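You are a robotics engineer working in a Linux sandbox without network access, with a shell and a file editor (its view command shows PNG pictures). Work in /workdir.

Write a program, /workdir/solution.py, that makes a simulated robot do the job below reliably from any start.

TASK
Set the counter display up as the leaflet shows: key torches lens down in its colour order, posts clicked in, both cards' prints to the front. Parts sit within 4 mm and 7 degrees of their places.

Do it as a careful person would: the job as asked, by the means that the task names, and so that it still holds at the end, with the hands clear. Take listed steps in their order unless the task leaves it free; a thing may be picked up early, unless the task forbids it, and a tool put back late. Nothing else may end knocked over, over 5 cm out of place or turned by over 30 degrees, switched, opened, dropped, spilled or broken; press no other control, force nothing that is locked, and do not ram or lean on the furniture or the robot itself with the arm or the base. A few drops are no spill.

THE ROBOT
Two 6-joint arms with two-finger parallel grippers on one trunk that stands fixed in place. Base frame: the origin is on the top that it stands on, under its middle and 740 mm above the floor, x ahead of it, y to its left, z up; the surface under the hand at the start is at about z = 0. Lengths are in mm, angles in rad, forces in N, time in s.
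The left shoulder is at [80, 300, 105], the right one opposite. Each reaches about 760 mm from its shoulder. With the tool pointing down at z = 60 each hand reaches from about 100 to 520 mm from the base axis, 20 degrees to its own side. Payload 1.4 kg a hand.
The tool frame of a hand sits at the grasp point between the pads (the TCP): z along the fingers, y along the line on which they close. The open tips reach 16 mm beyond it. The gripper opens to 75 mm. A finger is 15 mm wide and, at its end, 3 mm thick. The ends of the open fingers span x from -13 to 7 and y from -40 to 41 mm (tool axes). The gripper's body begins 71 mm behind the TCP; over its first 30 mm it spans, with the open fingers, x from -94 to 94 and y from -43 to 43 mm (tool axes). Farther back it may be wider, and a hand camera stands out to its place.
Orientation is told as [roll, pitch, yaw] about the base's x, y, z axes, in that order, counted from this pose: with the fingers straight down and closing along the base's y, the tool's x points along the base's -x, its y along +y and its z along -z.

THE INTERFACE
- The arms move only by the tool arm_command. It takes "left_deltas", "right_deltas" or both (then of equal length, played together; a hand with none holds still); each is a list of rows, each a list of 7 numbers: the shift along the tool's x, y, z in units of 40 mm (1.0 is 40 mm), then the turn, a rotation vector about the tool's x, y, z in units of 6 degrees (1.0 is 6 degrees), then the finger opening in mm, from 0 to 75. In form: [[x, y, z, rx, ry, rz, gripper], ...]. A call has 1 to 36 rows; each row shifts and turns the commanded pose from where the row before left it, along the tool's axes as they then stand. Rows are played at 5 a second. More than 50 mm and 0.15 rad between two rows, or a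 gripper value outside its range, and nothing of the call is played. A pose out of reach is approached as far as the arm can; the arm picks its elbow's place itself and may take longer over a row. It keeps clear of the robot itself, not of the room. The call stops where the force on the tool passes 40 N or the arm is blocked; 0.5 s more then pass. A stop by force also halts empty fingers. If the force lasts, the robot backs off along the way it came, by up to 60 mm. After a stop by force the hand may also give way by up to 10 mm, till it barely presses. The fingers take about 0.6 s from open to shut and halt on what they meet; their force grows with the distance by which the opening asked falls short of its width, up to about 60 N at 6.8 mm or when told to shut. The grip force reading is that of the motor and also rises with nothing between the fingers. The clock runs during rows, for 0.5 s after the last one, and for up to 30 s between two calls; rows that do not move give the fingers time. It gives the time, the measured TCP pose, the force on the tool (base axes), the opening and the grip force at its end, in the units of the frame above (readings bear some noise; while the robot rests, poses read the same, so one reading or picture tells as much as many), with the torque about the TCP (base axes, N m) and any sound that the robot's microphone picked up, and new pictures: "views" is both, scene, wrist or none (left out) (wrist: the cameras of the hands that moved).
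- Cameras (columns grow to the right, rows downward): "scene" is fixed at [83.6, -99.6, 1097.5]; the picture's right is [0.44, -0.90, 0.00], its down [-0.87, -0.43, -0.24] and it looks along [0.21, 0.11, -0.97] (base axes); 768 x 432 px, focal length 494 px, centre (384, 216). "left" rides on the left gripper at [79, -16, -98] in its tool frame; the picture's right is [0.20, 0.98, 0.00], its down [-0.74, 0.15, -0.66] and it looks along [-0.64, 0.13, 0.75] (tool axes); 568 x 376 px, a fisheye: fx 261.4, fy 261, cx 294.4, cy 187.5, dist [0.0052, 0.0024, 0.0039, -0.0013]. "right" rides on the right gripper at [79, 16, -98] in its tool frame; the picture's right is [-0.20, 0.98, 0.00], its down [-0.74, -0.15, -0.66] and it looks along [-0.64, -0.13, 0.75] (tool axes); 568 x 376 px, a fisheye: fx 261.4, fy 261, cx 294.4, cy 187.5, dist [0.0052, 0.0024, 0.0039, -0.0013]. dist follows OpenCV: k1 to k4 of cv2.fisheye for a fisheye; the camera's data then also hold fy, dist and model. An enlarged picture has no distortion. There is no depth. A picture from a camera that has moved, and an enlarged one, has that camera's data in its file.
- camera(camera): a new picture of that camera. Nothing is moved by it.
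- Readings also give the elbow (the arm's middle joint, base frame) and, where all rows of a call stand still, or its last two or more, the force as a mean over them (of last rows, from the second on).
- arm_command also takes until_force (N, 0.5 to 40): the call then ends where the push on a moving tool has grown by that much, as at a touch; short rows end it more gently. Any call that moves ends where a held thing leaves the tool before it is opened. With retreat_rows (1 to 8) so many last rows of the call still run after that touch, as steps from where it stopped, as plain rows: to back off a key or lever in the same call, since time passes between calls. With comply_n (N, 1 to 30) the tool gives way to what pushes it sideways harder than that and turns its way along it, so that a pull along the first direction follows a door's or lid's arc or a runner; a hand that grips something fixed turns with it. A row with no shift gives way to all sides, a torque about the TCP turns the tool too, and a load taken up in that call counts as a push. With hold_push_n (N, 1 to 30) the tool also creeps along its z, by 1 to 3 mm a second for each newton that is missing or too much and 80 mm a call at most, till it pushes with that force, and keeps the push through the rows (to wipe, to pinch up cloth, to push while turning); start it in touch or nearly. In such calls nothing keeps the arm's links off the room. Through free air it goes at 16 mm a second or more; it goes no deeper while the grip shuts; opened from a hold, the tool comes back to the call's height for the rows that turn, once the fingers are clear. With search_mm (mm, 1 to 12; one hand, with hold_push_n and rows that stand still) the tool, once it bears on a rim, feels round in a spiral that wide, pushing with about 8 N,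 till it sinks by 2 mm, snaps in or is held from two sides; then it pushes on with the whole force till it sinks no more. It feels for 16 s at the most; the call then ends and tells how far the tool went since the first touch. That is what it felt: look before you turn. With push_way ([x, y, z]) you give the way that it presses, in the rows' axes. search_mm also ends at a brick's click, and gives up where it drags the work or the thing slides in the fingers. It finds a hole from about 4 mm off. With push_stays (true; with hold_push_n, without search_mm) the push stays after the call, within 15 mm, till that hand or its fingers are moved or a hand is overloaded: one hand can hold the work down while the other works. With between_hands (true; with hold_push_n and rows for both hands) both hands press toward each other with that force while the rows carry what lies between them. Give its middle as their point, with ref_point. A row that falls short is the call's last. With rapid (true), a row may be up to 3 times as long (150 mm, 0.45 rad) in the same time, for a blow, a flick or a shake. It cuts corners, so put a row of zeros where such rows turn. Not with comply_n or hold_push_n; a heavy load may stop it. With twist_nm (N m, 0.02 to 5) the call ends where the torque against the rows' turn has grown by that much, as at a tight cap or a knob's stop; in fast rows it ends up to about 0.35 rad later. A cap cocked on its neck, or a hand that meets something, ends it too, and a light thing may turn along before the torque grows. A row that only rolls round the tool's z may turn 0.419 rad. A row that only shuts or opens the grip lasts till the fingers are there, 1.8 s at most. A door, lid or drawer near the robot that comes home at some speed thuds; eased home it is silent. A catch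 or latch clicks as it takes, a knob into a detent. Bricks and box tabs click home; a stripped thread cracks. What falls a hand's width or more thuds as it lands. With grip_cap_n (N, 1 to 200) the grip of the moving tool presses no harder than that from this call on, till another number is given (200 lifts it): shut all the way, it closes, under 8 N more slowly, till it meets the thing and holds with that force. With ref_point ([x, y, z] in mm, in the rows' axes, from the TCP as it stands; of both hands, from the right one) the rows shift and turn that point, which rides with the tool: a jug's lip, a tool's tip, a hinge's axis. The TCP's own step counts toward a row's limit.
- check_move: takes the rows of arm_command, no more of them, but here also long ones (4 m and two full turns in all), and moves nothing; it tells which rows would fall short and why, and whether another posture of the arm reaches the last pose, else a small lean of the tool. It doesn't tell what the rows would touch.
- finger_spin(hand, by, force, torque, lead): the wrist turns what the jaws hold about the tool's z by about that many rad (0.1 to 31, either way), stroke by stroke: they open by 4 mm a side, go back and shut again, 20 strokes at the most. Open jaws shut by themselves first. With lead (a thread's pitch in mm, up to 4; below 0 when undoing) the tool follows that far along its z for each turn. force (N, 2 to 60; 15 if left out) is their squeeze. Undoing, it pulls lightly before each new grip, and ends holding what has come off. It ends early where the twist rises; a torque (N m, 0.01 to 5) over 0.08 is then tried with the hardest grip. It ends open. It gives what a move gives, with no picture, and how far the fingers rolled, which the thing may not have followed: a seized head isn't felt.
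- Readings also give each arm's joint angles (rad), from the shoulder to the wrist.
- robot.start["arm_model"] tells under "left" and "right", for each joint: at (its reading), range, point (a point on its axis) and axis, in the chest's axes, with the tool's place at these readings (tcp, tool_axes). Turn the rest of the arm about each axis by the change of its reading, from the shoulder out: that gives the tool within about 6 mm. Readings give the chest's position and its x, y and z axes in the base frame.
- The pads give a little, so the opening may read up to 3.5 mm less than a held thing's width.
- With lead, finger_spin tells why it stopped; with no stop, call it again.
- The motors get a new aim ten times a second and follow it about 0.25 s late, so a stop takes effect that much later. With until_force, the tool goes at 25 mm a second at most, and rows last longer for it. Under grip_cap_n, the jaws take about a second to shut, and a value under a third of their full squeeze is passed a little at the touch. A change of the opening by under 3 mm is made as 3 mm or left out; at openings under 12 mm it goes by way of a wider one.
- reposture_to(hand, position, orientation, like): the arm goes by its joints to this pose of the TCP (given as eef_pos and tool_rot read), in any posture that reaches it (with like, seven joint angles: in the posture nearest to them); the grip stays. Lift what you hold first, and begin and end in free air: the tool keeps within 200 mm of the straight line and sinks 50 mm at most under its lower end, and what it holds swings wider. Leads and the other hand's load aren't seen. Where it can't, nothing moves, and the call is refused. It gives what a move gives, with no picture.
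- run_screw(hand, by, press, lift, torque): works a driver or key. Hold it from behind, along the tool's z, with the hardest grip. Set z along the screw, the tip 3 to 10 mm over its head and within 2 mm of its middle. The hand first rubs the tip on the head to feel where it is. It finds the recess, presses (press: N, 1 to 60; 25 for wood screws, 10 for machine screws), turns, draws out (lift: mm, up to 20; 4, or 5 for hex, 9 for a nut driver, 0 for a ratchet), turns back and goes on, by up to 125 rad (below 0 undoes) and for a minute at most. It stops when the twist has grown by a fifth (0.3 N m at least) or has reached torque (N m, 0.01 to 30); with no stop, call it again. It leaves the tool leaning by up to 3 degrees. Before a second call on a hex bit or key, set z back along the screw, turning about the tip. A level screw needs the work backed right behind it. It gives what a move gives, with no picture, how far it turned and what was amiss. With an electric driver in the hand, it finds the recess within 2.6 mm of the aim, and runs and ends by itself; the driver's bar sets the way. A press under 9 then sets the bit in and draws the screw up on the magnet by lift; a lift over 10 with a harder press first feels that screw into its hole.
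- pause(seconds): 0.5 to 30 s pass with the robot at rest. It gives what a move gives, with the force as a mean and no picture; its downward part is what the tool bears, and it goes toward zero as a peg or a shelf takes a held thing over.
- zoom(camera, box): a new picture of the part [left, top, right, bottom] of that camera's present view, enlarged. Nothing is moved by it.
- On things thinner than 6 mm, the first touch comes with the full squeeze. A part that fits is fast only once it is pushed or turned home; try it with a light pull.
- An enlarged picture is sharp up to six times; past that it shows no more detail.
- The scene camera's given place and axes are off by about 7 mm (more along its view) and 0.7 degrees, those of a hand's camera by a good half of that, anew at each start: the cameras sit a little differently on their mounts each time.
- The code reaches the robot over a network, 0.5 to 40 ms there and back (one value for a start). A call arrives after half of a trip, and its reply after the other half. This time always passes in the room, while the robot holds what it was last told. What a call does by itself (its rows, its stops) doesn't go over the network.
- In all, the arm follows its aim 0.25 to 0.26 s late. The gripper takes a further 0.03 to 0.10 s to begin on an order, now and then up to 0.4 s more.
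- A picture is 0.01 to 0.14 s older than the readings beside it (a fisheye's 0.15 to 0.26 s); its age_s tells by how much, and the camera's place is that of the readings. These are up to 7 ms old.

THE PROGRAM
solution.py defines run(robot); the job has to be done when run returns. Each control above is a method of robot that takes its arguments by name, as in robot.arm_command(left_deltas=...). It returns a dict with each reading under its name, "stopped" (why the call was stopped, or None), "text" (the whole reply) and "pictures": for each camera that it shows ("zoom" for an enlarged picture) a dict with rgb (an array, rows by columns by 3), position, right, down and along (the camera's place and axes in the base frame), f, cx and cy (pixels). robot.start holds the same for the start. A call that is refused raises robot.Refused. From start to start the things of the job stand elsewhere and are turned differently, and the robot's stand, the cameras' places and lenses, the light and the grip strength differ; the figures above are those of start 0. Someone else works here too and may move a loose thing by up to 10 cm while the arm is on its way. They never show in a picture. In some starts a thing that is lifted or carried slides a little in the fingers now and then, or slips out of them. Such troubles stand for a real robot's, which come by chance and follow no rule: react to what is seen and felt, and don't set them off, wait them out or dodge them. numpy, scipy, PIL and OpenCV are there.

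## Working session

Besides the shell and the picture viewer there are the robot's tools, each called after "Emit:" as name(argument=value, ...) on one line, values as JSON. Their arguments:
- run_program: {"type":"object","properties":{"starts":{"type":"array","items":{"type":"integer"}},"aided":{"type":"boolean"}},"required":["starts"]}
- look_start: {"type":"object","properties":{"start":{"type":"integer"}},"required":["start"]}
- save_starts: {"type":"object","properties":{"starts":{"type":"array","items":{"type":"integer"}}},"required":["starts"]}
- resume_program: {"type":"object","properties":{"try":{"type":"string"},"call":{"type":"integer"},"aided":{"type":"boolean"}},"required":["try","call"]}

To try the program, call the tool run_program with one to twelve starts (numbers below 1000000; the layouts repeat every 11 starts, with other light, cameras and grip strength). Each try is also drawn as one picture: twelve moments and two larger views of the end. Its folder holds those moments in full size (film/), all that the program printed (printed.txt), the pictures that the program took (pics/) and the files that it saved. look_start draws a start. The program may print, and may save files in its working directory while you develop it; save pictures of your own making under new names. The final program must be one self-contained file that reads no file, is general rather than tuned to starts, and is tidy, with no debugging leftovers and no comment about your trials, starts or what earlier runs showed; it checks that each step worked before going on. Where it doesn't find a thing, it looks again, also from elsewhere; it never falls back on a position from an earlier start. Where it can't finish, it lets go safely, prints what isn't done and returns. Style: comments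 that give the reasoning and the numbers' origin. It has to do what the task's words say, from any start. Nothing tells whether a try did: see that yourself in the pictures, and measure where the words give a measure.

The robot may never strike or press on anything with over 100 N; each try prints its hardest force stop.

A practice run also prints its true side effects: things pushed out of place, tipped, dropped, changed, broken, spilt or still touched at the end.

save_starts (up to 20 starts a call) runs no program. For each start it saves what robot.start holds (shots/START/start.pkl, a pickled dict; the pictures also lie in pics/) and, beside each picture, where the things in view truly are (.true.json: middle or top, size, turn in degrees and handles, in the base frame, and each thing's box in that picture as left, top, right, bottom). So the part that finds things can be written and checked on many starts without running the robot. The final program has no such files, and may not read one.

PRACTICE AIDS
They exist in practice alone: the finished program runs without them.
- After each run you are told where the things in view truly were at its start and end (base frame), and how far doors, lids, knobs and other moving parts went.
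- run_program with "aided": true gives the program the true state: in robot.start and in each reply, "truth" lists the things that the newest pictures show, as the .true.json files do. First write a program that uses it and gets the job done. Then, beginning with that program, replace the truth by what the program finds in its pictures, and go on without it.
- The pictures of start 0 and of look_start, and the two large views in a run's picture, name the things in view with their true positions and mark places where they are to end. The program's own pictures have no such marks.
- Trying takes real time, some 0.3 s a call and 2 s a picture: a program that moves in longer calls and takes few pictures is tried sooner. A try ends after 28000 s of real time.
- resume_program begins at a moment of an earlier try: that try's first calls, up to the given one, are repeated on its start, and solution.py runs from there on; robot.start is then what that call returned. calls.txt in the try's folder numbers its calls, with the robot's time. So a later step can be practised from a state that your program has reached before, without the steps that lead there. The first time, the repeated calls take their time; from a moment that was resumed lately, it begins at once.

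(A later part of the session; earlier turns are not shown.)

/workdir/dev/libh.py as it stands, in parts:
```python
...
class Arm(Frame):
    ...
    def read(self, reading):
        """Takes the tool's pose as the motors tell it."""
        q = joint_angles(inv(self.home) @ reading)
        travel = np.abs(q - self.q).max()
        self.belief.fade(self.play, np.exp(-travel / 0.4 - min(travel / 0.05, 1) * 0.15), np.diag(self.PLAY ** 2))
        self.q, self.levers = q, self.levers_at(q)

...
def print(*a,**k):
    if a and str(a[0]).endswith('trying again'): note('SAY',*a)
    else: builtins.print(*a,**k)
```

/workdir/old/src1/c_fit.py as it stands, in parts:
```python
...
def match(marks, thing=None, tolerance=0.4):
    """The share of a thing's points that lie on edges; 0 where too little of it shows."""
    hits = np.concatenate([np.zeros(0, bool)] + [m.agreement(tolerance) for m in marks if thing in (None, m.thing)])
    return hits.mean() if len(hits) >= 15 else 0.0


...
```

View /workdir/dev/v.png

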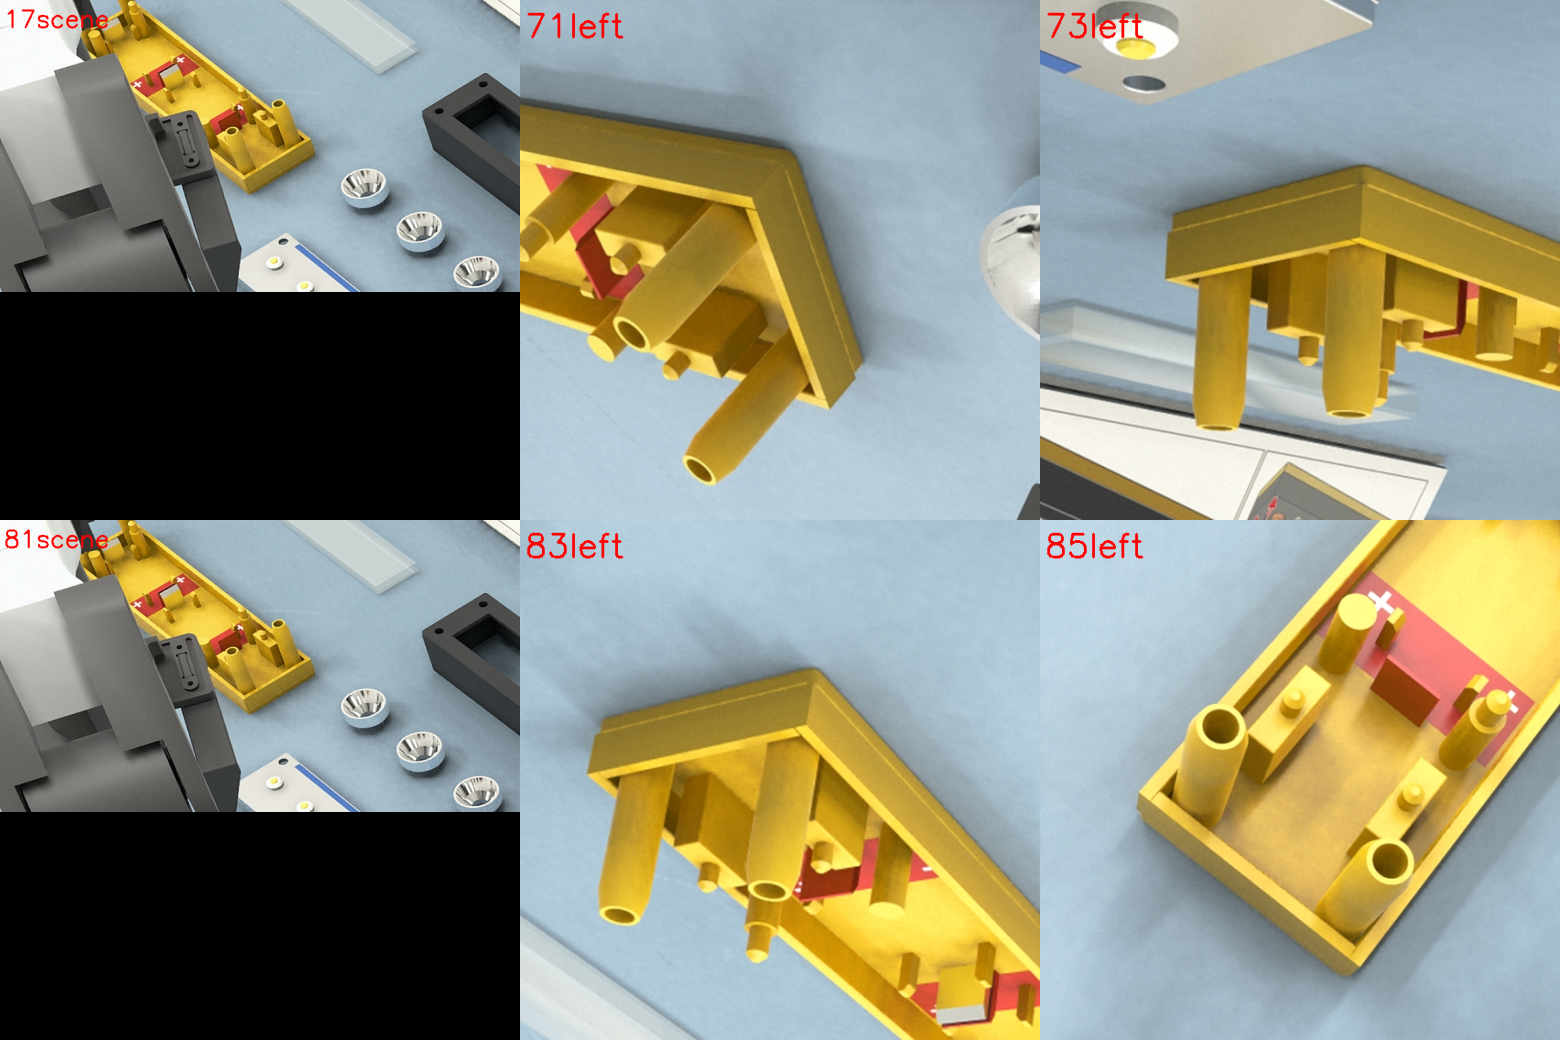

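```bash
cd /workdir && cat src/k_job.py
```

```text
# ----------------------------------------------------------------------------
# The job
# ----------------------------------------------------------------------------
class Job(Worker):
    def __init__(self, robot):
        super().__init__(robot)
        self.leaflet, self.rack, self.base = self.add(LEAFLET), self.add(RACK), self.add(BASE)
        self.tall_step, self.low_step = self.add(TALL_STEP), self.add(LOW_STEP)
        self.torches = [self.add(kind) for kind in 2 * list(TORCHES.values())]
        self.caps = [self.add(CAP), self.add(CAP)]
        self.posts, self.header, self.price = [self.add(POST), self.add(POST)], self.add(HEADER), self.add(PRICE)
        for thing, x, y, depth in ((self.posts[0], -100, 0, 20), (self.posts[1], 100, 0, 20), (self.header, 0, 52, 14), (self.price, 0, 0, 10)):
            # The posts stand upright on their feet; a card may lean by 5 degrees in its slot.
            foot, leaning = shift(x, y, RACK_TOP), np.array([1, 1, 1, 1 if x else 2, 1, 1])
            thing.put(foot, spread(0.3, 0.05, 0.4, 0.2) * leaning, spread(0.5, 0.3, 1.3, 0.5) * leaning, self.rack, foot)
            thing.seat = Seat(self.rack, thing.home, depth)
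        self.order, self.places = None, []

    def survey(self):
        for hand in self.hands.values():
            hand.rise()
            self.calibrate(hand)
            hand.park()
        loose = [thing for thing in self.things if thing.parent is None]
        unsure = [self.low_step, self.tall_step] + self.torches + self.caps
        self.find_all(loose)
        # An arm's errors come apart only in views from several postures.
        for hand in 2 * [self.left, self.right]:
            points = np.array([thing.centre for thing in loose])
            with contextlib.suppress(NoWay):
                self.move_to_see([hand], points, self.random.uniform(0.2, 1, len(loose)), (220, 380))
                self.take_bearings(hand, 3)
        # A print may pass for a small part when it is seen from one place, but hardly from a second one.
        for _ in range(3):
            with contextlib.suppress(Trouble):
                self.look_over(unsure)
            unsure = [thing for thing in unsure if not thing.known]
            self.find_all(loose)

    def find_all(self, things):
        self.search(things)
        # Other work begins some way to the left of the job's things.
        self.far_left = max(self.leaflet.centre[1] + 420, max(thing.centre[1] for thing in things) + 130)

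    def read_leaflet(self):
        readings, hand = [], None
        for attempt in range(12):
            order = colour_order(self.close_view(hand, [Fixture(LEAFLET.sketch, self.leaflet.pose)], 25), self.leaflet)
            if order and order in readings:
                self.order = order
                self.places = self.seats()
                return
            readings.append(order)
            if attempt % 4 == 3:
                self.lose(self.leaflet)
                self.search([self.leaflet])
            points, inward = apply(self.leaflet.pose, LEAFLET_DISCS), (self.leaflet.pose @ LEAFLET_LEAN)[:3, 1]
            with contextlib.suppress(NoWay):
                hand = self.move_to_see(self.hands.values(), points, np.ones(8), (200, 450), lambda along: along @ inward)
                self.wide_view(hand)
        raise Trouble("the leaflet's colours could not be read twice alike")

    def base_costs(self, poses, foot, small):
        """What the base costs at these poses: for the work of the arm with that foot, and for want of room.

        An arm reaches all seats well with the base 320 mm off and turned 65 degrees from facing it: the fingers
        have to lean along the header card to get high enough, and the wrist leans outward much better than aside."""
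        out = poses[:, :3, 3] - foot
        facing = np.arccos((unit(out) * poses[:, :3, 1]).sum(1).clip(-1, 1)) / DEG
        work = ((norm(out, axis=1) - 320) / 40) ** 2 + ((facing - 65) / 12) ** 2
        work += ((-np.sign(foot[1]) * np.arctan2(out[:, 1], out[:, 0]) / DEG - 20) / 25) ** 2
        # The hand leans toward the same end of the header card at the rack as at the base.
        at_rack = unit(self.rack.pose[:3, 3] - foot) @ self.rack.pose[:3, 0]
        work += 20 * np.minimum(0, (unit(out) * poses[:, :3, 0]).sum(1) * at_rack) ** 2
        # The hand needs room round the display. A part nearer than 40 mm is cleared away, at a price.
        crowding = shortfall(room(BASE, poses, self.thing_blocks([self.base] + small)), 25, 130)
        crowding += shortfall(room(BASE, poses, self.fixed_blocks()), 15, 50)
        gaps = np.array([room(BASE, poses, thing.blocks()) for thing in small])
        return work, crowding + np.minimum(shortfall(gaps, 40, 75), 4).sum(0)

    def place_base(self):
        """Brings the base to a good place for the arm that is nearer to the rack."""
        foot = min((hand.local[:3, 3] for hand in self.hands.values()), key=lambda foot: norm(foot - self.rack.centre))
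        random, n = self.random, 1500
        reach, bearing = random.normal(325, 50, n), -np.sign(foot[1]) * random.uniform(-20, 75, n) * DEG
        yaws = bearing + (random.choice((-1, 1), n) * random.normal(65, 16, n) - 90) * DEG
        places = on_table(foot[0] + reach * np.cos(bearing), foot[1] + reach * np.sin(bearing), yaws)
        small = [self.low_step, self.tall_step] + self.torches + self.caps
        for attempt in range(12):
            try:
                self.put_all_down()
                self.search([self.base] + small)
                work, crowding = self.base_costs(places, foot, small)
                # One grasp may not turn the base far enough, so a place may also serve as a stage on the way.
                onward = np.where(np.cos(yaws[:, None] - yaws) > 0.6, work + crowding, np.inf).min(1) + 4 + attempt
                costs = np.minimum(work + crowding, onward + crowding / 2)
                cost, *move = self.best_move(self.base, places, costs, 0.2 * attempt)
                stay = not cost < np.sum(self.base_costs(self.base.pose[None], foot, small)) - 1.5 - 0.5 * attempt
                goal = self.base.pose if stay else move[2]
                in_the_way = [thing for thing in small if room(BASE, goal[None], thing.blocks())[0] < 40]
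                if in_the_way:
                    self.clear_away(random.choice(in_the_way), placed(goal, BASE.blocks), 0.2 * attempt)
                elif stay:
                    return
                else:
                    self.move(self.base, *move)
            except Trouble as trouble:
                self.recover(trouble)

    def seats(self):
        """The seats in the leaflet's order, each with the parts that fit it."""
        # The low step goes first: beside the tall one there would be no room for a finger.
        seats = [(Seat(self.base, shift(0, y, BASE_TOP), 4.8), [step]) for step, y in ((self.low_step, -29.1), (self.tall_step, 20.9))]
        for (step, x), colour in zip(itertools.product((self.tall_step, self.low_step), CUPS), self.order):
            seats.append((Seat(step, shift(x, 0, step.shape.box[-1, 2] - CUP_DEPTH), CUP_DEPTH),
                          [torch for torch in self.torches if torch.kind is TORCHES[colour]]))
        sockets = [Seat(self.base, shift(x, 59.05, BASE_TOP), 20, catch=2) for x in (-100, 100)]
        seats += [(socket, [post]) for socket, post in zip(sockets, self.posts)]
        seats.append((Seat(self.base, shift(0, 59.05, BASE_TOP + GROOVE_FOOT), POST_LENGTH - GROOVE_FOOT, self.posts), [self.header]))
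        seats += [(Seat(post, shift(z=POST_LENGTH - CAP_DEPTH), CAP_DEPTH), self.caps) for post in self.posts]
        return seats + [(Seat(self.base, shift(0, -63.2, BASE_TOP), 9.7), [self.price])]

    def fill(self, seat, parts):
        free = [part for part in parts if part.seat is seat] or [part for part in parts if part.seat is None or part.parent is self.rack]
        part = min(free, key=lambda part: norm(part.centre - seat.pose[:3, 3]) - 1000 * isinstance(part.parent, Hand))
        if part in (self.header, self.price) and part.parent is self.rack:
            self.draw_rack_near()
        self.bring(part, seat)

    def draw_rack_near(self):
        """A card is taken with the fingers in its plane, which shortens the reach; if need be the rack is drawn nearer."""
        seats = {parts[0]: seat for seat, parts in self.places if parts[0] in (self.header, self.price)}
        for attempt in range(5):
            try:
                self.put_all_down()
                self.search([self.rack])
                x, y, yaw = self.random.normal((-50, 0, 0), (50, 50, 0.35), (800, 3)).T
                places = shift(*self.rack.pose[:2, 3]) @ on_table(x, y, yaw) @ turn(z=yaw_of(self.rack.pose))
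                costs = np.zeros(len(places) + 1)
                for other in [other for other in seats if other.parent is self.rack]:
                    plan = Plan(self, other, without=[self.rack])
                    plan.aim_for(seats[other])
                    poses = np.array([self.rack.pose, *places]) @ other.local
                    # A grasp in which the card can't be set in still leaves the dearer way by the other hand.
                    costs += np.min([(plan.taking(hand, poses) + np.minimum(plan.finish[hand], 25)).min(1)
                                     for hand in self.hands.values()], 0)
                if costs[0] < min(costs.min() + 5, 14 + 8 * attempt):
                    break
                gaps = room(RACK, places, self.fixed_blocks() + self.thing_blocks([self.rack]))
                costs = costs[1:] + shortfall(gaps, 12, 50) + np.hypot(x, y) / 50 + np.abs(yaw) * 3
                self.move(self.rack, *self.best_move(self.rack, places, costs, 0.7 * attempt)[1:])
            except Trouble as trouble:
                self.recover(trouble)

    def return_rack(self):
        if self.rack not in self.origins:
            return
        home = self.origins[self.rack]
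        for attempt in range(6):
            try:
                self.put_all_down()
                self.search([self.rack])
                distance, angle = apart(self.rack.pose, home)
                if distance < 25 and angle < 12 * DEG:
                    return
                x, y, yaw = self.random.normal(0, (8, 8, 0.05), (100, 3)).T
                self.move(self.rack, *self.best_move(self.rack, home @ on_table(x, y, yaw), np.hypot(x, y) / 5, 0.7 * attempt)[1:])
            except Trouble as trouble:
                self.recover(trouble)
        raise Trouble("the rack is not back in its place")

    def undone(self, places, distance=4, angle=7):
        return [parts[0].name for seat, parts in places if not any(seat.holds(part, distance, angle) for part in parts)]

    def complete(self, places):
        """Fills the seats in their order, then looks them all over, since a finger may have brushed an earlier part."""
        for _ in range(4):
            for seat, parts in places:
                self.fill(seat, parts)
            try:
                self.look_over([part for seat, parts in places for part in parts if part.seat is seat])
                if not self.undone(places, 3, 5):
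                    return
            except Trouble as trouble:
                self.recover(trouble)

    def work(self):
        self.survey()
        self.read_leaflet()
        self.place_base()
        # The steps are looked over while they can still be taken, and the torches before the posts bar the way to them.
        self.complete(self.places[:2])
        self.complete(self.places[:10])
        try:
            for seat, parts in self.places[10:]:
                self.fill(seat, parts)
        finally:
            self.return_rack()
        self.complete(self.places)

    def withdraw(self):
        """Leaves both hands empty and clear of the work."""
        for step in (self.put_all_down, self.left.park, self.right.park):
            for _ in range(3):
                try:
                    step()
                    break
                except Trouble as trouble:
                    self.recover(trouble)


def run(robot):
    job = Job(robot)
    try:
        job.work()
    except Trouble as trouble:
        print(f"Stopped: {trouble}.")
    job.withdraw()
    undone = job.undone(job.places) if job.places else ["all parts"]
    print("Not in place: " + ", ".join(undone) if undone else "The display is set up.")
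```

```bash
cd /workdir && cat src/j_skill.py
```

```text
# ----------------------------------------------------------------------------
# Taking, handing over and setting in
# ----------------------------------------------------------------------------
def novelty(along, used):
    """How much some ways of looking differ from those already used, up to 1."""
    return np.min([np.ones(len(along))] + [norm(along - way, axis=1) for way in used], 0)


class Worker(Cell):
    def confirm(self, hand, thing):
        """Looks whether a thing, and what it stands on, is still where the plan has it."""
        loose, before = thing.stack[0], thing.pose
        if self.in_sight(hand, loose) > 0.15:
            group = [member for member in self.group(loose) if not member.shape.smooth or member is loose]
            view = self.close_view(hand, group, 20)
            # If one of the parts on it is amiss, it still shows by itself.
            if not (self.follow(view, group) or len(group) > 1 and self.follow(view, [loose])):
                if loose.parent is None:
                    self.lose(loose)
                raise Trouble(f"the {loose.name} is not where it was")
        distance, angle = apart(before, thing.pose)
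        if distance > 15 or angle > 12 * DEG:
            raise Trouble(f"the {loose.name} has moved")

    def look_over(self, things, least=0.0):
        """Looks from ever new places till each thing is made out where it should be, three times at the most.
        One that was twice in sight and never made out counts as lost. Returns those that were made out."""
        looks, made_out, used = dict.fromkeys(things, 0), set(), []

        def favour(along):
            # The display's rows and the cards show best from the front or the back.
            frontal = np.abs(along @ things[0].stack[0].pose[:3, 1]) if things[0].seat else 0.5
            return (0.5 + frontal) * novelty(along, used)

        for _ in range(8):
            pending = [thing for thing in looks if looks[thing] < 3]
            if not pending:
                break
            points = np.array([(*thing.centre[:2], apply(thing.pose, thing.shape.box)[:, 2].max()) for thing in pending])
            hand = self.move_to_see(self.free_hands(), points, np.ones(len(points)), (170, 380), favour)
            used.append(hand.camera.pose[:3, 2])
            if things[0].seat:
                self.confirm(hand, things[0].stack[0])
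            for thing in pending:
                # A card that is seen edge on tells nothing, nor does a part that is far off.
                sides, sight = np.ptp(thing.shape.box, axis=0), hand.camera.pose[:3, 3] - thing.centre
                breadth = np.abs(unit(sight) @ thing.pose[:3, :3]) @ (sides.min() / sides)
                if self.in_sight(hand, thing) > 0.35 and breadth > 0.25 and norm(sight) < 520:
                    looks[thing] += 1
                    if self.follow(self.close_view(hand, [thing]), [thing], least):
                        made_out.add(thing)
                        looks[thing] += 3 * (thing.seat is None or all(np.less(thing.seat.miss(thing), (3, 5 * DEG))))
        missing = [thing for thing in things if looks[thing] > 1 and thing not in made_out]
        for thing in missing:
            thing.fell |= thing.seat is not None
            self.lose(thing)
        if missing:
            raise Trouble("not seen in its place: " + ", ".join(thing.name for thing in missing))
        return made_out

    def tell_ends(self, thing):
        """The outline of a post or a card is much the same either way up, so after a fall a hand looks at a side
        that has the groove or the print. Tells whether the thing is the other way round than it was believed."""
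        flip, used = shift(z=thing.shape.box[-1, 2]) @ turn(y=np.pi), []

        def favour(along):
            return np.max([-along @ thing.pose[:3, :3] @ front for front in thing.kind.fronts], 0) * novelty(along, used) - 0.2

        while thing.fell and thing.kind.fronts and len(used) < 3:
            points = apply(thing.pose, thing.shape.centre + 0.7 * (thing.shape.box - thing.shape.centre))
            try:
                hand = self.move_to_see(self.free_hands(), points, np.ones(len(points)), (150, 400), favour)
            except NoWay:
                break
            used.append(hand.camera.pose[:3, 2])
            view, matches = self.close_view(hand, [thing], 20), []
            for _ in range(2):
                P = self.belief.P.copy()
                for frame in (thing, self.left, self.right):
                    frame.doubt(P, 1)
                matches.append(Fit(view, [thing], P).seek().match)
                thing.turn_over(flip)
            # The right way round it meets 0.85 of its edges or more, the wrong way 0.15 to 0.4 fewer.
            if max(matches) > 0.75 and np.ptp(matches) > 0.1:
                if matches[1] > matches[0]:
                    thing.turn_over(flip)
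                return matches[1] > matches[0]
        return False

    def find(self, things, failures):
        """Seeks those that are not known. What has fallen may lie in so many ways that it has to show in a second
        view too; if it does not, it is sought on round where it fell."""
        fallen = {thing: self.lost[thing] for thing in things if thing.fell and not thing.known}
        self.search(things, hands_first=failures % 2 == 0 and failures > 0)
        for thing, zone in fallen.items():
            with contextlib.suppress(Trouble):
                self.tell_ends(thing)
                if self.look_over([thing], BEYOND_CHANCE - 0.1 - 0.04 * failures):
                    continue
            thing.found, self.lost[thing] = False, zone
            raise Trouble(f"what was taken for the {thing.name} does not show in a second view")

    def look_in_hand(self, hand):
        return self.follow(self.close_view(hand, [hand.held]), [hand.held])

    def grip(self, hand, thing, grasp):
        """Comes to a grasp in stages, with a look at each, and shuts the fingers on the thing."""
        (tool, width, opening, _), seat = grasp, thing.seat
        q, obstacles = hand.posture(thing.pose @ tool)[None], Obstacles(self.fixed_blocks() + self.thing_blocks([thing]))
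        opening = max((opening, released(width)), key=lambda opening: min(hand.clearance(q, obstacles, opening, True)[0], 3))
        way = hand.way_out(thing.pose @ tool, opening)
        hand.travel(hand.posture(moved(thing.pose @ tool, way)), opening)
        self.confirm(hand, thing)
        hand.settle(moved(thing.pose @ tool, 0.5 * way), 1.5)
        view = self.close_view(hand, [thing])
        if not self.follow(view, thing.stack):
            self.confirm(hand, thing)
        if len(thing.stack) > 1:
            self.follow(view, [thing])
        edgewise = thing.kind in (HEADER, PRICE) and width > 10
        try:
            # In free air a hand misses by 6 mm at the first go and by 2 mm at the second.
            for _ in range(2):
                hand.settle(thing.pose @ tool, 0.8, tries=2)
                if apart(hand.pose, thing.pose @ tool)[0] > 6:
                    raise Trouble(f"the fingers meet something on their way to the {thing.name}")
            if edgewise:
                # A card's edges are thinner than the heights are known, so the fingertips go down on what it lies on.
                hand.glide(thing.pose @ shift(y=5 * np.sign(tool[1, 2]) - apply(tool, TIP * Z)[1]) @ tool, pace=3, free=False)
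            slip = to_vector(inv(hand.pose) @ thing.pose @ tool)
            # A card is pinched only lightly from edge to edge, lest it buckle.
            hand.jaws(0, 18 if edgewise else thing.kind.squeeze)
            # The pads give, so the opening reads up to 3.5 mm under the width.
            if not max(width - 5, 0.6) < hand.opening < width + 2.5:
                raise Trouble(f"the fingers shut to {hand.opening:.0f} mm on the {thing.name}, not to {width:.0f} mm")
        except Trouble:
            # Fingers that stayed round the thing would take it along unawares.
            hand.droop[:] = 0
            hand.glide(hand.pose, free=False)
            hand.jaws(opening)
            hand.glide(moved(hand.pose, way))
            if self.other(hand).held is not thing:
                # A neighbour may have rolled or been moved into the way.
                near = [other for other in self.things if other.found and other.parent is None and norm(other.centre - thing.centre) < 150]
                self.look_over([thing] + [other for other in near if other is not thing and other.kind not in (LEAFLET, RACK, BASE)])
            raise
        self.origins.setdefault(thing, thing.pose)
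        # The pads have centred the thing and turned it flat against them.
        thing.put(hand.pose @ from_vector(slip * (1, 0, 1, 0, 1, 0)) @ inv(tool), SLID / 3, SLID, hand, hand.pose)
        hand.held, hand.held_width, hand.failures, hand.seats = thing, hand.opening, 0, {seat} - {None}

    def take(self, hand, thing, grasp):
        rise = thing.seat.depth + 15 if thing.seat else 30
        self.grip(hand, thing, grasp)
        hand.glide(moved(hand.pose, rise * Z), pace=8)
        self.look_in_hand(hand)

    def let_go(self, hand):
        """Opens and draws back. The command is first set to where the hand is, so that it does not spring."""
        opening = released(hand.held_width + 1)
        hand.held = None
        hand.glide(hand.pose, free=False)
        hand.jaws(opening)
        hand.back_out()

    def hand_over(self, giver, pose, grasp):
        thing = giver.held
        giver.travel(giver.posture(pose @ inv(thing.local)))
        self.look_in_hand(giver)
        giver.settle(pose @ inv(thing.local), 2)
        taker = self.other(giver)
        self.grip(taker, thing, grasp)
        self.let_go(giver)
        self.look_in_hand(taker)

    def second_eye(self, hand, points, final, rays):
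        """Brings the other hand's camera to look across these rays of sight, along which depth is judged poorly.
        Failing that, the scene camera (None) may have a free view."""

        def favour(along):
            # A white part shows better against the table than against the wall.
            across = np.min([norm(np.cross(along, ray), axis=1) for ray in rays], 0)
            return (across - 0.3) * (1 - 0.6 * along[:, 2].clip(-0.4, 0))

        for distances in ((170, 340), (340, 560)):
            try:
                return [self.move_to_see([self.other(hand)], points, np.ones(len(points)), distances, favour, hand.blocks(final))]
            except NoWay:
                continue
        return [None] if self.in_sight(None, hand.held) > 0.5 else []

    def sight(self, eyes, thing, seat, points):
        """Pictures that show a thing and its seat together. For each in which the thing is made out, tells by
        how much it corrected the thing's place over the seat."""
        corrections = []
        for eye in eyes:
            before = inv(seat.pose) @ thing.pose
            view = self.view(eye, np.vstack([points, apply(thing.pose, thing.shape.box)]))
            self.follow(view, seat.parent.stack + list(seat.guides))
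            if self.follow(view, [thing]):
                corrections.append(apart(before, inv(seat.pose) @ thing.pose)[0])
        return corrections

    def lower(self, hand, seat, twin, eyes, points, offset):
        """Lines the held thing up over the seat's mouth and lowers it. Tells whether it went all the way down."""
        thing = hand.held

        def tool(height, aside=np.zeros(3)):
            return moved(seat.pose @ shift(*offset, height) @ twin @ inv(thing.local), aside)

        def left():
            return (inv(seat.pose) @ thing.pose)[2, 3]

        for look, (gap, near) in enumerate([(6, 1.2)] + 3 * [(3, 0.6)]):
            hand.settle(tool(seat.depth + gap), near, thing.local[:3, 3])
            corrections = self.sight(eyes, thing, seat, points)
            if not corrections:
                raise Trouble(f"the {thing.name} can't be made out in the hand")
            if look and max(corrections) < 3:
                break
        else:
            raise Trouble(f"the pictures disagree on where the {thing.name} is")
        hand.settle(tool(seat.depth + 2), 0.5, thing.local[:3, 3])
        for height in np.arange(seat.depth - 6, 0, -15):
            hand.glide(tool(height), pace=5, free=False)
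            if left() > height + 5:
                return False
        # The soft arm presses with some 0.4 N for each mm of overshoot; a small circle helps the chamfers.
        for over, radius in ((2, 0), (5, 0), (5, 1.5)):
            for angle in range(0, 361 if radius else 1, 90):
                hand.glide(tool(-over, radius * level(angle)), pace=5, free=False)
                if left() < seat.catch + 1.3:
                    return True
        # What has passed the mouth this far has met the bottom, and was believed a little too high.
        return left() < seat.catch + min(4, 0.3 * seat.depth)

    def set_in(self, hand, seat, twin):
        thing = hand.held
        hand.seats.add(seat)
        hovers = hand.posture(moved(seat.pose @ twin @ inv(thing.local), np.outer(seat.depth + np.array([40, 30, 20, 12]), Z)))
        hand.travel(hovers[np.minimum(leeway(hovers), 0.08).argmax()])
        self.confirm(hand, seat.parent)
        self.look_in_hand(hand)
        if self.tell_ends(thing):
            raise Trouble(f"the {thing.name} is upside down in the hand")
        (x, y, _), top = thing.shape.box[-1], seat.depth
        points = apply(seat.pose, box((-x - 12, x + 12), (-y - 12, y + 12), (top - 5, top + 15)))
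        hand.settle(seat.pose @ shift(z=top + 10) @ twin @ inv(thing.local), 2, thing.local[:3, 3])
        mouth = apply(seat.pose, box((-x, 0, x), (-y, 0, y), (top + 2, top + 15)))
        rays, self.snapped = [unit(mouth.mean(0) - hand.camera.pose[:3, 3])], False
        hand.failures += 1  # till it lets go
        # The chamfers catch 2 mm. A miss is first looked at from elsewhere, then tried beside the place shown.
        for offset in [(0, 0), (0, 0)] + [(2.5, 0), (0, 2.5), (-2.5, 0), (0, -2.5)] * (hand.failures > 1):
            if not any(offset):
                eyes = self.second_eye(hand, mouth, hand.posture(seat.pose @ twin @ inv(thing.local)), rays) + [hand]
                rays.append(unit(mouth.mean(0) - self.other(hand).camera.pose[:3, 3]))
            went_in = False
            try:
                went_in = self.lower(hand, seat, twin, eyes, points, offset)
            finally:
                if not (went_in or hand.emptied()):
                    hand.glide(moved(hand.pose, (top + 8 - (inv(seat.pose) @ thing.pose)[2, 3]) * Z), pace=6, free=False)
            if went_in:
                break
        else:
            raise Trouble(f"the {thing.name} does not go into its seat")
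        self.release_in(hand, seat)
        if not self.sight(eyes, thing, seat, points):
            self.look_over([thing])

    def release_in(self, hand, seat):
        """Presses the held thing home if the seat has a catch, and leaves it there."""
        thing = hand.held
        if seat.catch:
            self.press_home(hand, seat)
        seat.receive(thing)
        self.let_go(hand)

    def press_home(self, hand, seat):
        """Presses ever harder till the catch is heard. Friction takes a fifth, so the last try is just under 40 N."""
        q, point = hand.q.copy(), hand.held.centre
        hand.jaws(0, 60)
        with contextlib.suppress(Trouble):
            # The robot keeps the arms apart by their commands, which lie far off while one presses.
            hand.make_room(np.array([hand.pressing(q, point, force) for force in (20, 30, 40)]), hand.opening)
        with contextlib.suppress(Trouble):
            for force in np.unique(np.minimum((16, 24, 32, 40, 46), hand.strength(q, point))):
                if not self.snapped:
                    hand.press(q, point, force)
        seat.clicked = self.snapped
        with contextlib.suppress(Trouble):
            hand.press(q, point, 2)

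    def press_anew(self, thing, whim):
        """Takes a part that has not clicked in by the grasp in which a hand presses hardest."""
        plan, seat = Plan(self, thing, whim), thing.seat
        costs = {hand: plan.picking(hand) + 3 * plan.weakness(hand, [thing.pose])[0] for hand in self.hands.values()}
        hand = min(costs, key=lambda hand: costs[hand].min())
        if np.isinf(costs[hand].min()):
            raise NoWay(f"no grasp reaches the {thing.name}")
        self.snapped = False
        self.grip(hand, thing, plan.grasps[costs[hand].argmin()])
        self.release_in(hand, seat)

    def lay_down(self, hand, pose):
        thing = hand.held
        hand.travel(hand.posture(moved(pose @ inv(thing.local), 35 * Z)))
        self.look_in_hand(hand)
        hand.settle(moved(pose @ inv(thing.local), 6 * Z), 1.5)
        self.put_down(hand, pose)

    def put_down(self, hand, pose):
        thing = hand.held
        hand.glide(moved(pose @ inv(thing.local), -2.5 * Z), pace=4, free=False)
        thing.put(on_table(*thing.pose[:2, 3], yaw_of(thing.pose @ inv(pose))) @ shift(*-pose[:2, 3]) @ pose, NUDGED, NUDGED)
        self.let_go(hand)
        self.confirm(hand, thing)

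    def fell_into(self, seat, thing):
        """Looks whether a thing that was lost over a seat sits in it."""
        if norm((thing.pose - seat.pose)[:2, 3]) < 120:
            seat.receive(thing)
            with contextlib.suppress(Trouble):
                if thing in self.look_over([thing]) and all(np.less(seat.miss(thing), (5, 12 * DEG))):
                    # A step that rides on its seat's low rim looks much like one that sits in it, so it is set in anew.
                    thing.seat = None if thing.kind in STEPS else seat
                    return True
        return False

    def recover(self, trouble):
        """After a trouble: what a hand has lost is sought round that place, but first in a seat right under it."""
        print(f"{trouble}; trying again")
        for hand in self.hands.values():
            hand.doubt(self.belief.P, 0.0 if isinstance(trouble, NoWay) else 0.5)
            if hand.held is not None and hand.emptied():
                thing, hand.held = hand.held, None
                thing.fell = True
                # It may still hang on the shut fingers, as a step does when they get in between its cups.
                with contextlib.suppress(Trouble):
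                    hand.jaws(released(hand.held_width))
                if not any(self.fell_into(seat, thing) for seat in hand.seats):
                    self.lose(thing)

    def put_all_down(self):
        """Lays whatever a hand holds on the nearest free place."""
        for hand in self.hands.values():
            thing = hand.held
            if thing is None:
                continue
            rests = self.random.choice(thing.kind.rests, 1200)
            x, y, yaw = self.random.normal(size=(3, 1200)) * self.random.uniform(0, 1, 1200) * [[150], [200], [1.5]]
            # If the fingertips reach beyond its underside, it has to drop the last few mm.
            drops = self.random.choice((0, 0, 0, 5, 12), 1200)
            poses = on_table(thing.pose[0, 3] + x, thing.pose[1, 3] + y, yaw_of(thing.pose @ inv(rests)) + yaw) @ rests
            poses = moved(poses, np.outer(drops, Z))
            plan = Plan(self, thing)
            costs = plan.leaving(hand, poses)[:, -1] + shortfall(room(thing.kind, poses, plan.blocks), 3, 30)
            costs += np.hypot(x, y) / 50 + np.abs(yaw) + 3 * drops - 5 * rests[:, 2, :3] @ thing.pose[2, :3]
            if not np.isfinite(costs.min()):
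                raise NoWay(f"no place to lay the {thing.name} down")
            self.lay_down(hand, poses[costs.argmin()])

    def start_afresh(self, thing):
        """A part that keeps failing may not lie in the hand as it is believed to: it is laid down and made out anew.
        One that can't be taken where it fell may not be there at all, so it is sought elsewhere first."""
        if thing.parent is None:
            self.mirages.append(thing.centre)
        with contextlib.suppress(Trouble):
            self.put_all_down()
            thing.fell = True
            self.lose(thing)

    def bring(self, thing, seat):
        """Takes one planned step after another, till the thing is seen to sit in its seat."""
        troubles = 0
        for step_count in range(40):
            try:
                self.find([part for part in self.things if not part.found], troubles)
                # What has clicked in, or carries other parts, or is shut in by them, is not taken out again.
                bound = seat.clicked or any(len(self.group(part)) > 1 for part in (thing, *seat.guides))
                if seat.holds(thing, 3, 5) or (thing.seat is seat and bound):
                    return
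                if thing.seat is seat and seat.catch:
                    self.tell_ends(thing)
                if thing.seat is seat and seat.catch and thing.pose[2, 2] > 0:
                    self.press_anew(thing, 0.7 * step_count)
                    continue
                hand, step, *details = Plan(self, thing, 0.7 * troubles).next_step(seat)
                if step == "take":
                    self.take(hand, thing, *details)
                else:
                    {"set in": self.set_in, "hand over": self.hand_over, "lay down": self.lay_down}[step](hand, *details)
            except Trouble as trouble:
                troubles += 1
                self.recover(trouble)
                if troubles == 15:
                    break
                # A card is hard to get off the table again.
                held, loose = isinstance(thing.parent, Hand), thing.found and thing.parent is None
                if troubles % 5 == 0 and (held and thing.kind not in (HEADER, PRICE) or loose and thing.fell):
                    self.start_afresh(thing)
        raise Trouble(f"the {thing.name} could not be brought to its place")

    def level_way(self, hand, thing, tool, goal):
        """The height and poses by which a tray goes to a goal: it slides if it can, else it goes low over the parts."""
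        obstacles = Obstacles(self.fixed_blocks() + self.thing_blocks([thing]), -np.inf)
        line = hand.frames_at(np.linspace(*hand.posture(np.array([thing.pose, goal]) @ tool), 25))[6] @ inv(tool)
        line = on_table(line[:, 0, 3], line[:, 1, 3], yaw_of(line))
        outward = np.sin(np.linspace(0, np.pi, 25))[:, None] * unit((line[:, :3, 3] - hand.local[:3, 3]) * (1, 1, 0))
        # The rack is held far from its centre of mass, so it can only slide. The way may bow round what is in it.
        for bow, height in itertools.product((0, -50, 50, -100), (0, 48, 72) if thing.kind is BASE else (0,)):
            way = moved(line, bow * outward)
            q = hand.posture(moved(way @ tool, height * Z))
            if leeway(q).min() > 0.02:
                gaps, ramp = hand.clearance(q, obstacles, 30, load=apply(inv(tool), thing.kind.points)), np.arange(25) / 2 - 1
                # Close to an end the way needs no more room than the end itself has.
                if (gaps > np.clip(np.minimum(gaps[0] + ramp, gaps[-1] + ramp[::-1]), 3 + height / 6, 8 + height / 6)).all():
                    return height, way
        return None

    def best_move(self, thing, poses, costs, whim):
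        """The cheapest move to one of these poses: (cost, hand, grasp, goal, level way or None)."""
        plan, best = Plan(self, thing, whim), (np.inf, None, None, None, None)
        poses, costs = poses[np.isfinite(costs)], costs[np.isfinite(costs)]
        for hand in self.hands.values():
            picking = plan.picking(hand)
            plan.costs[hand][np.isinf(picking)] = np.inf
            total, barred = picking + plan.leaving(hand, poses) + costs[:, None], np.zeros(len(picking))
            for _ in range(min(60, np.isfinite(total).sum())):
                # A grasp whose ways turn out to be barred gives place to the others.
                k, g = np.unravel_index((total + 0.2 * barred).argmin(), total.shape)
                cost, total[k, g] = total[k, g], np.inf
                if cost >= best[0]:
                    break
                if thing.kind not in (BASE, RACK):
                    best = (cost, hand, plan.grasps[g], poses[k], None)
                elif (way := self.level_way(hand, thing, plan.tools[g], poses[k])) and cost + way[0] / 50 < best[0]:
                    best = (cost + way[0] / 50, hand, plan.grasps[g], poses[k], way)
                barred[g] += 1
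        return best

    def move(self, thing, hand, grasp, goal, level_way):
        if hand is None:
            raise NoWay(f"no way to move the {thing.name}")
        if level_way is None:
            self.take(hand, thing, grasp)
            self.lay_down(hand, goal)
            return
        height, way = level_way
        self.other(hand).park()
        self.grip(hand, thing, grasp)
        if height:
            hand.settle(moved(way[0] @ inv(thing.local), height * Z), 3, tries=3)
            self.look_in_hand(hand)
        hand.trace(hand.posture(moved(way @ inv(thing.local), (height + 1) * Z)))
        hand.settle(moved(goal @ inv(thing.local), (height > 0) * 10 * Z), 4, tries=2)
        hand.droop[:] = 0
        self.put_down(hand, goal)

    def clear_away(self, thing, wanted, whim):
        """Lays a part elsewhere, turned much as it is, since the blocks in wanted need its place."""
        x, y, yaw = self.random.uniform((130, self.side_wall + 150, -0.6), (480, self.far_left - 100, 0.6), (1200, 3)).T
        poses = on_table(x, y, yaw) @ shift(*-thing.centre[:2]) @ thing.pose
        costs = shortfall(room(thing.kind, poses, self.fixed_blocks() + self.thing_blocks([thing])), 20, 55)
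        costs += shortfall(room(thing.kind, poses, wanted), 60, 110) + np.hypot(x - thing.centre[0], y - thing.centre[1]) / 150
        self.move(thing, *self.best_move(thing, poses, costs, whim)[1:])
```

```bash
cd /workdir && cat > tmp/recst.py <<'E'
import glob,re,sys,collections,numpy as np
rows=collections.defaultdict(list);fits=collections.defaultdict(list);dy=[]
for run in sys.argv[1:]:
  for d in glob.glob('runs/%s_start*'%run):
    try: L=open(d+'/log.txt').read().split('\n')
    except FileNotFoundError: continue
    ly=None;ys=[];lo=False
    for l in L:
        m=re.match(r'\[(\d+) .*rec (\w+) (.*?) \[.*\] True match (\S+) colour (\S+) \((\S+) (\S+)',l)
        if m:
            k=m[3].split()[-1] if 'torch' in m[3] else m[3]
            rows[k,m[2]=='scene'].append((float(m[4])+float(m[5])/2,float(m[4]),float(m[5]),d[5:],int(m[1])))
            if k=='leaflet': ly=float(m[7])
            else: ys.append(float(m[7]))
        if '> read_leaflet' in l or 'survey TROUBLE' in l: break
    if ly is not None and ys: dy.append((int(d.split('start')[-1])%11,round(max(ys)-ly)))
for k in sorted(rows):
    r=sorted(rows[k]);print(k,len(r),'pct',np.percentile([x[0] for x in r],[1,5,25,50]).round(2),[(round(x[0],2),x[1],x[3],x[4]) for x in r[:6]])
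d=collections.defaultdict(list)
for k,v in dy:d[k].append(v)
print({k:(min(v),max(v)) for k,v in sorted(d.items())})
E
python3 tmp/recst.py 036 037 038 039 040 041 043 044; ls runs | sed 's/_.*//' | sort | uniq -c | tail -12; grep -n "GOOD_MATCH =" src/*.py
```

```text
('base', False) 1 pct [1.28 1.28 1.28 1.28] [(1.28, 0.8, '044_start1005', 41)]
('base', True) 77 pct [1.13 1.25 1.35 1.36] [(1.13, 0.86, '036_start125', 21), (1.13, 0.89, '041_start30', 13), (1.23, 0.86, '041_start26', 21), (1.25, 0.88, '038_start151', 8), (1.25, 0.9, '039_start8', 9), (1.26, 0.93, '043_start29', 16)]
('cap', False) 12 pct [1.34 1.34 1.36 1.39] [(1.34, 0.97, '037_start136', 47), (1.34, 0.97, '037_start141', 37), (1.34, 0.86, '040_start21', 42), (1.36, 0.89, '041_start31', 45), (1.38, 0.98, '039_start2', 40), (1.39, 0.89, '038_start145', 38)]
('cap', True) 144 pct [1.02 1.14 1.27 1.36] [(1.01, 0.76, '041_start24', 18), (1.01, 0.86, '039_start4', 12), (1.02, 0.87, '039_start10', 7), (1.04, 0.88, '038_start147', 13), (1.06, 0.88, '039_start0', 17), (1.08, 0.88, '037_start132', 19)]
('leaflet', False) 1 pct [1. 1. 1. 1.] [(1.0, 0.74, '039_start6', 28)]
('leaflet', True) 76 pct [0.79 0.86 1.04 1.09] [(0.76, 0.53, '044_start145', 4), (0.8, 0.56, '038_start145', 4), (0.8, 0.58, '039_start2', 4), (0.83, 0.6, '036_start124', 4), (0.86, 0.61, '044_start1004', 5), (0.92, 0.66, '036_start122', 5)]
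('low step', False) 63 pct [0.98 1.09 1.25 1.33] [(0.96, 0.66, '036_start123', 32), (0.99, 0.86, '036_start126', 24), (1.02, 0.76, '041_start24', 30), (1.09, 0.8, '044_start1000', 32), (1.1, 0.68, '037_start139', 30), (1.14, 0.92, '044_start164', 25)]
('low step', True) 15 pct [1.   1.   1.14 1.26] [(1.0, 0.85, '040_start13', 39), (1.0, 0.88, '038_start152', 43), (1.07, 0.84, '039_start10', 32), (1.14, 0.89, '036_start130', 35), (1.15, 0.89, '040_start18', 36), (1.15, 0.91, '039_start5', 36)]
('rack', False) 2 pct [0.9  0.9  0.93 0.96] [(0.9, 0.62, '044_start1005', 39), (1.03, 0.73, '043_start164', 60)]
('rack', True) 76 pct [0.91 0.99 1.1  1.14] [(0.87, 0.62, '044_start14', 6), (0.93, 0.64, '036_start124', 17), (0.97, 0.67, '040_start18', 34), (0.97, 0.71, '037_start136', 4), (0.99, 0.7, '039_start2', 17), (1.0, 0.66, '039_start7', 5)]
('tall step', False) 63 pct [1.   1.3  1.35 1.38] [(0.96, 0.69, '037_start135', 31), (1.02, 0.67, '044_start14', 32), (1.29, 0.86, '036_start130', 31), (1.3, 0.91, '041_start30', 31), (1.31, 0.87, '037_start140', 30), (1.31, 0.86, '036_start129', 40)]
('tall step', True) 20 pct [1.   1.1  1.19 1.28] [(0.97, 0.74, '041_start29', 24), (1.11, 0.88, '044_start1004', 27), (1.16, 0.69, '043_start29', 25), (1.18, 0.87, '039_start3', 26), (1.19, 0.84, '038_start143', 27), (1.19, 0.91, '040_start14', 58)]
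('torch', False) 28 pct [1.26 1.26 1.3  1.35] [(1.26, 0.91, '039_start8', 40), (1.26, 0.94, '039_start9', 23), (1.26, 0.98, '044_start1000', 36), (1.27, 0.97, '036_start127', 31), (1.27, 0.98, '037_start138', 31), (1.28, 0.98, '040_start18', 43)]
('torch', True) 599 pct [1.04 1.2  1.33 1.38] [(0.22, 0.05, '044_start32', 12), (0.81, 0.66, '039_start4', 10), (0.95, 0.8, '038_start147', 17), (0.95, 0.59, '038_start153', 75), (1.02, 0.86, '038_start147', 11), (1.03, 0.6, '044_start153', 17)]
{0: (199, 210), 1: (223, 229), 2: (298, 332), 3: (210, 232), 4: (190, 213), 5: (339, 359), 6: (321, 333), 7: (210, 227), 8: (169, 193), 9: (212, 224), 10: (135, 780)}
     11 033
     12 034
      8 035
     11 036
     11 037
     12 038
     11 039
      8 040
     11 041
     11 042
      2 043
     12 044
src/e_fit.py:8:GOOD_MATCH = 0.6
```

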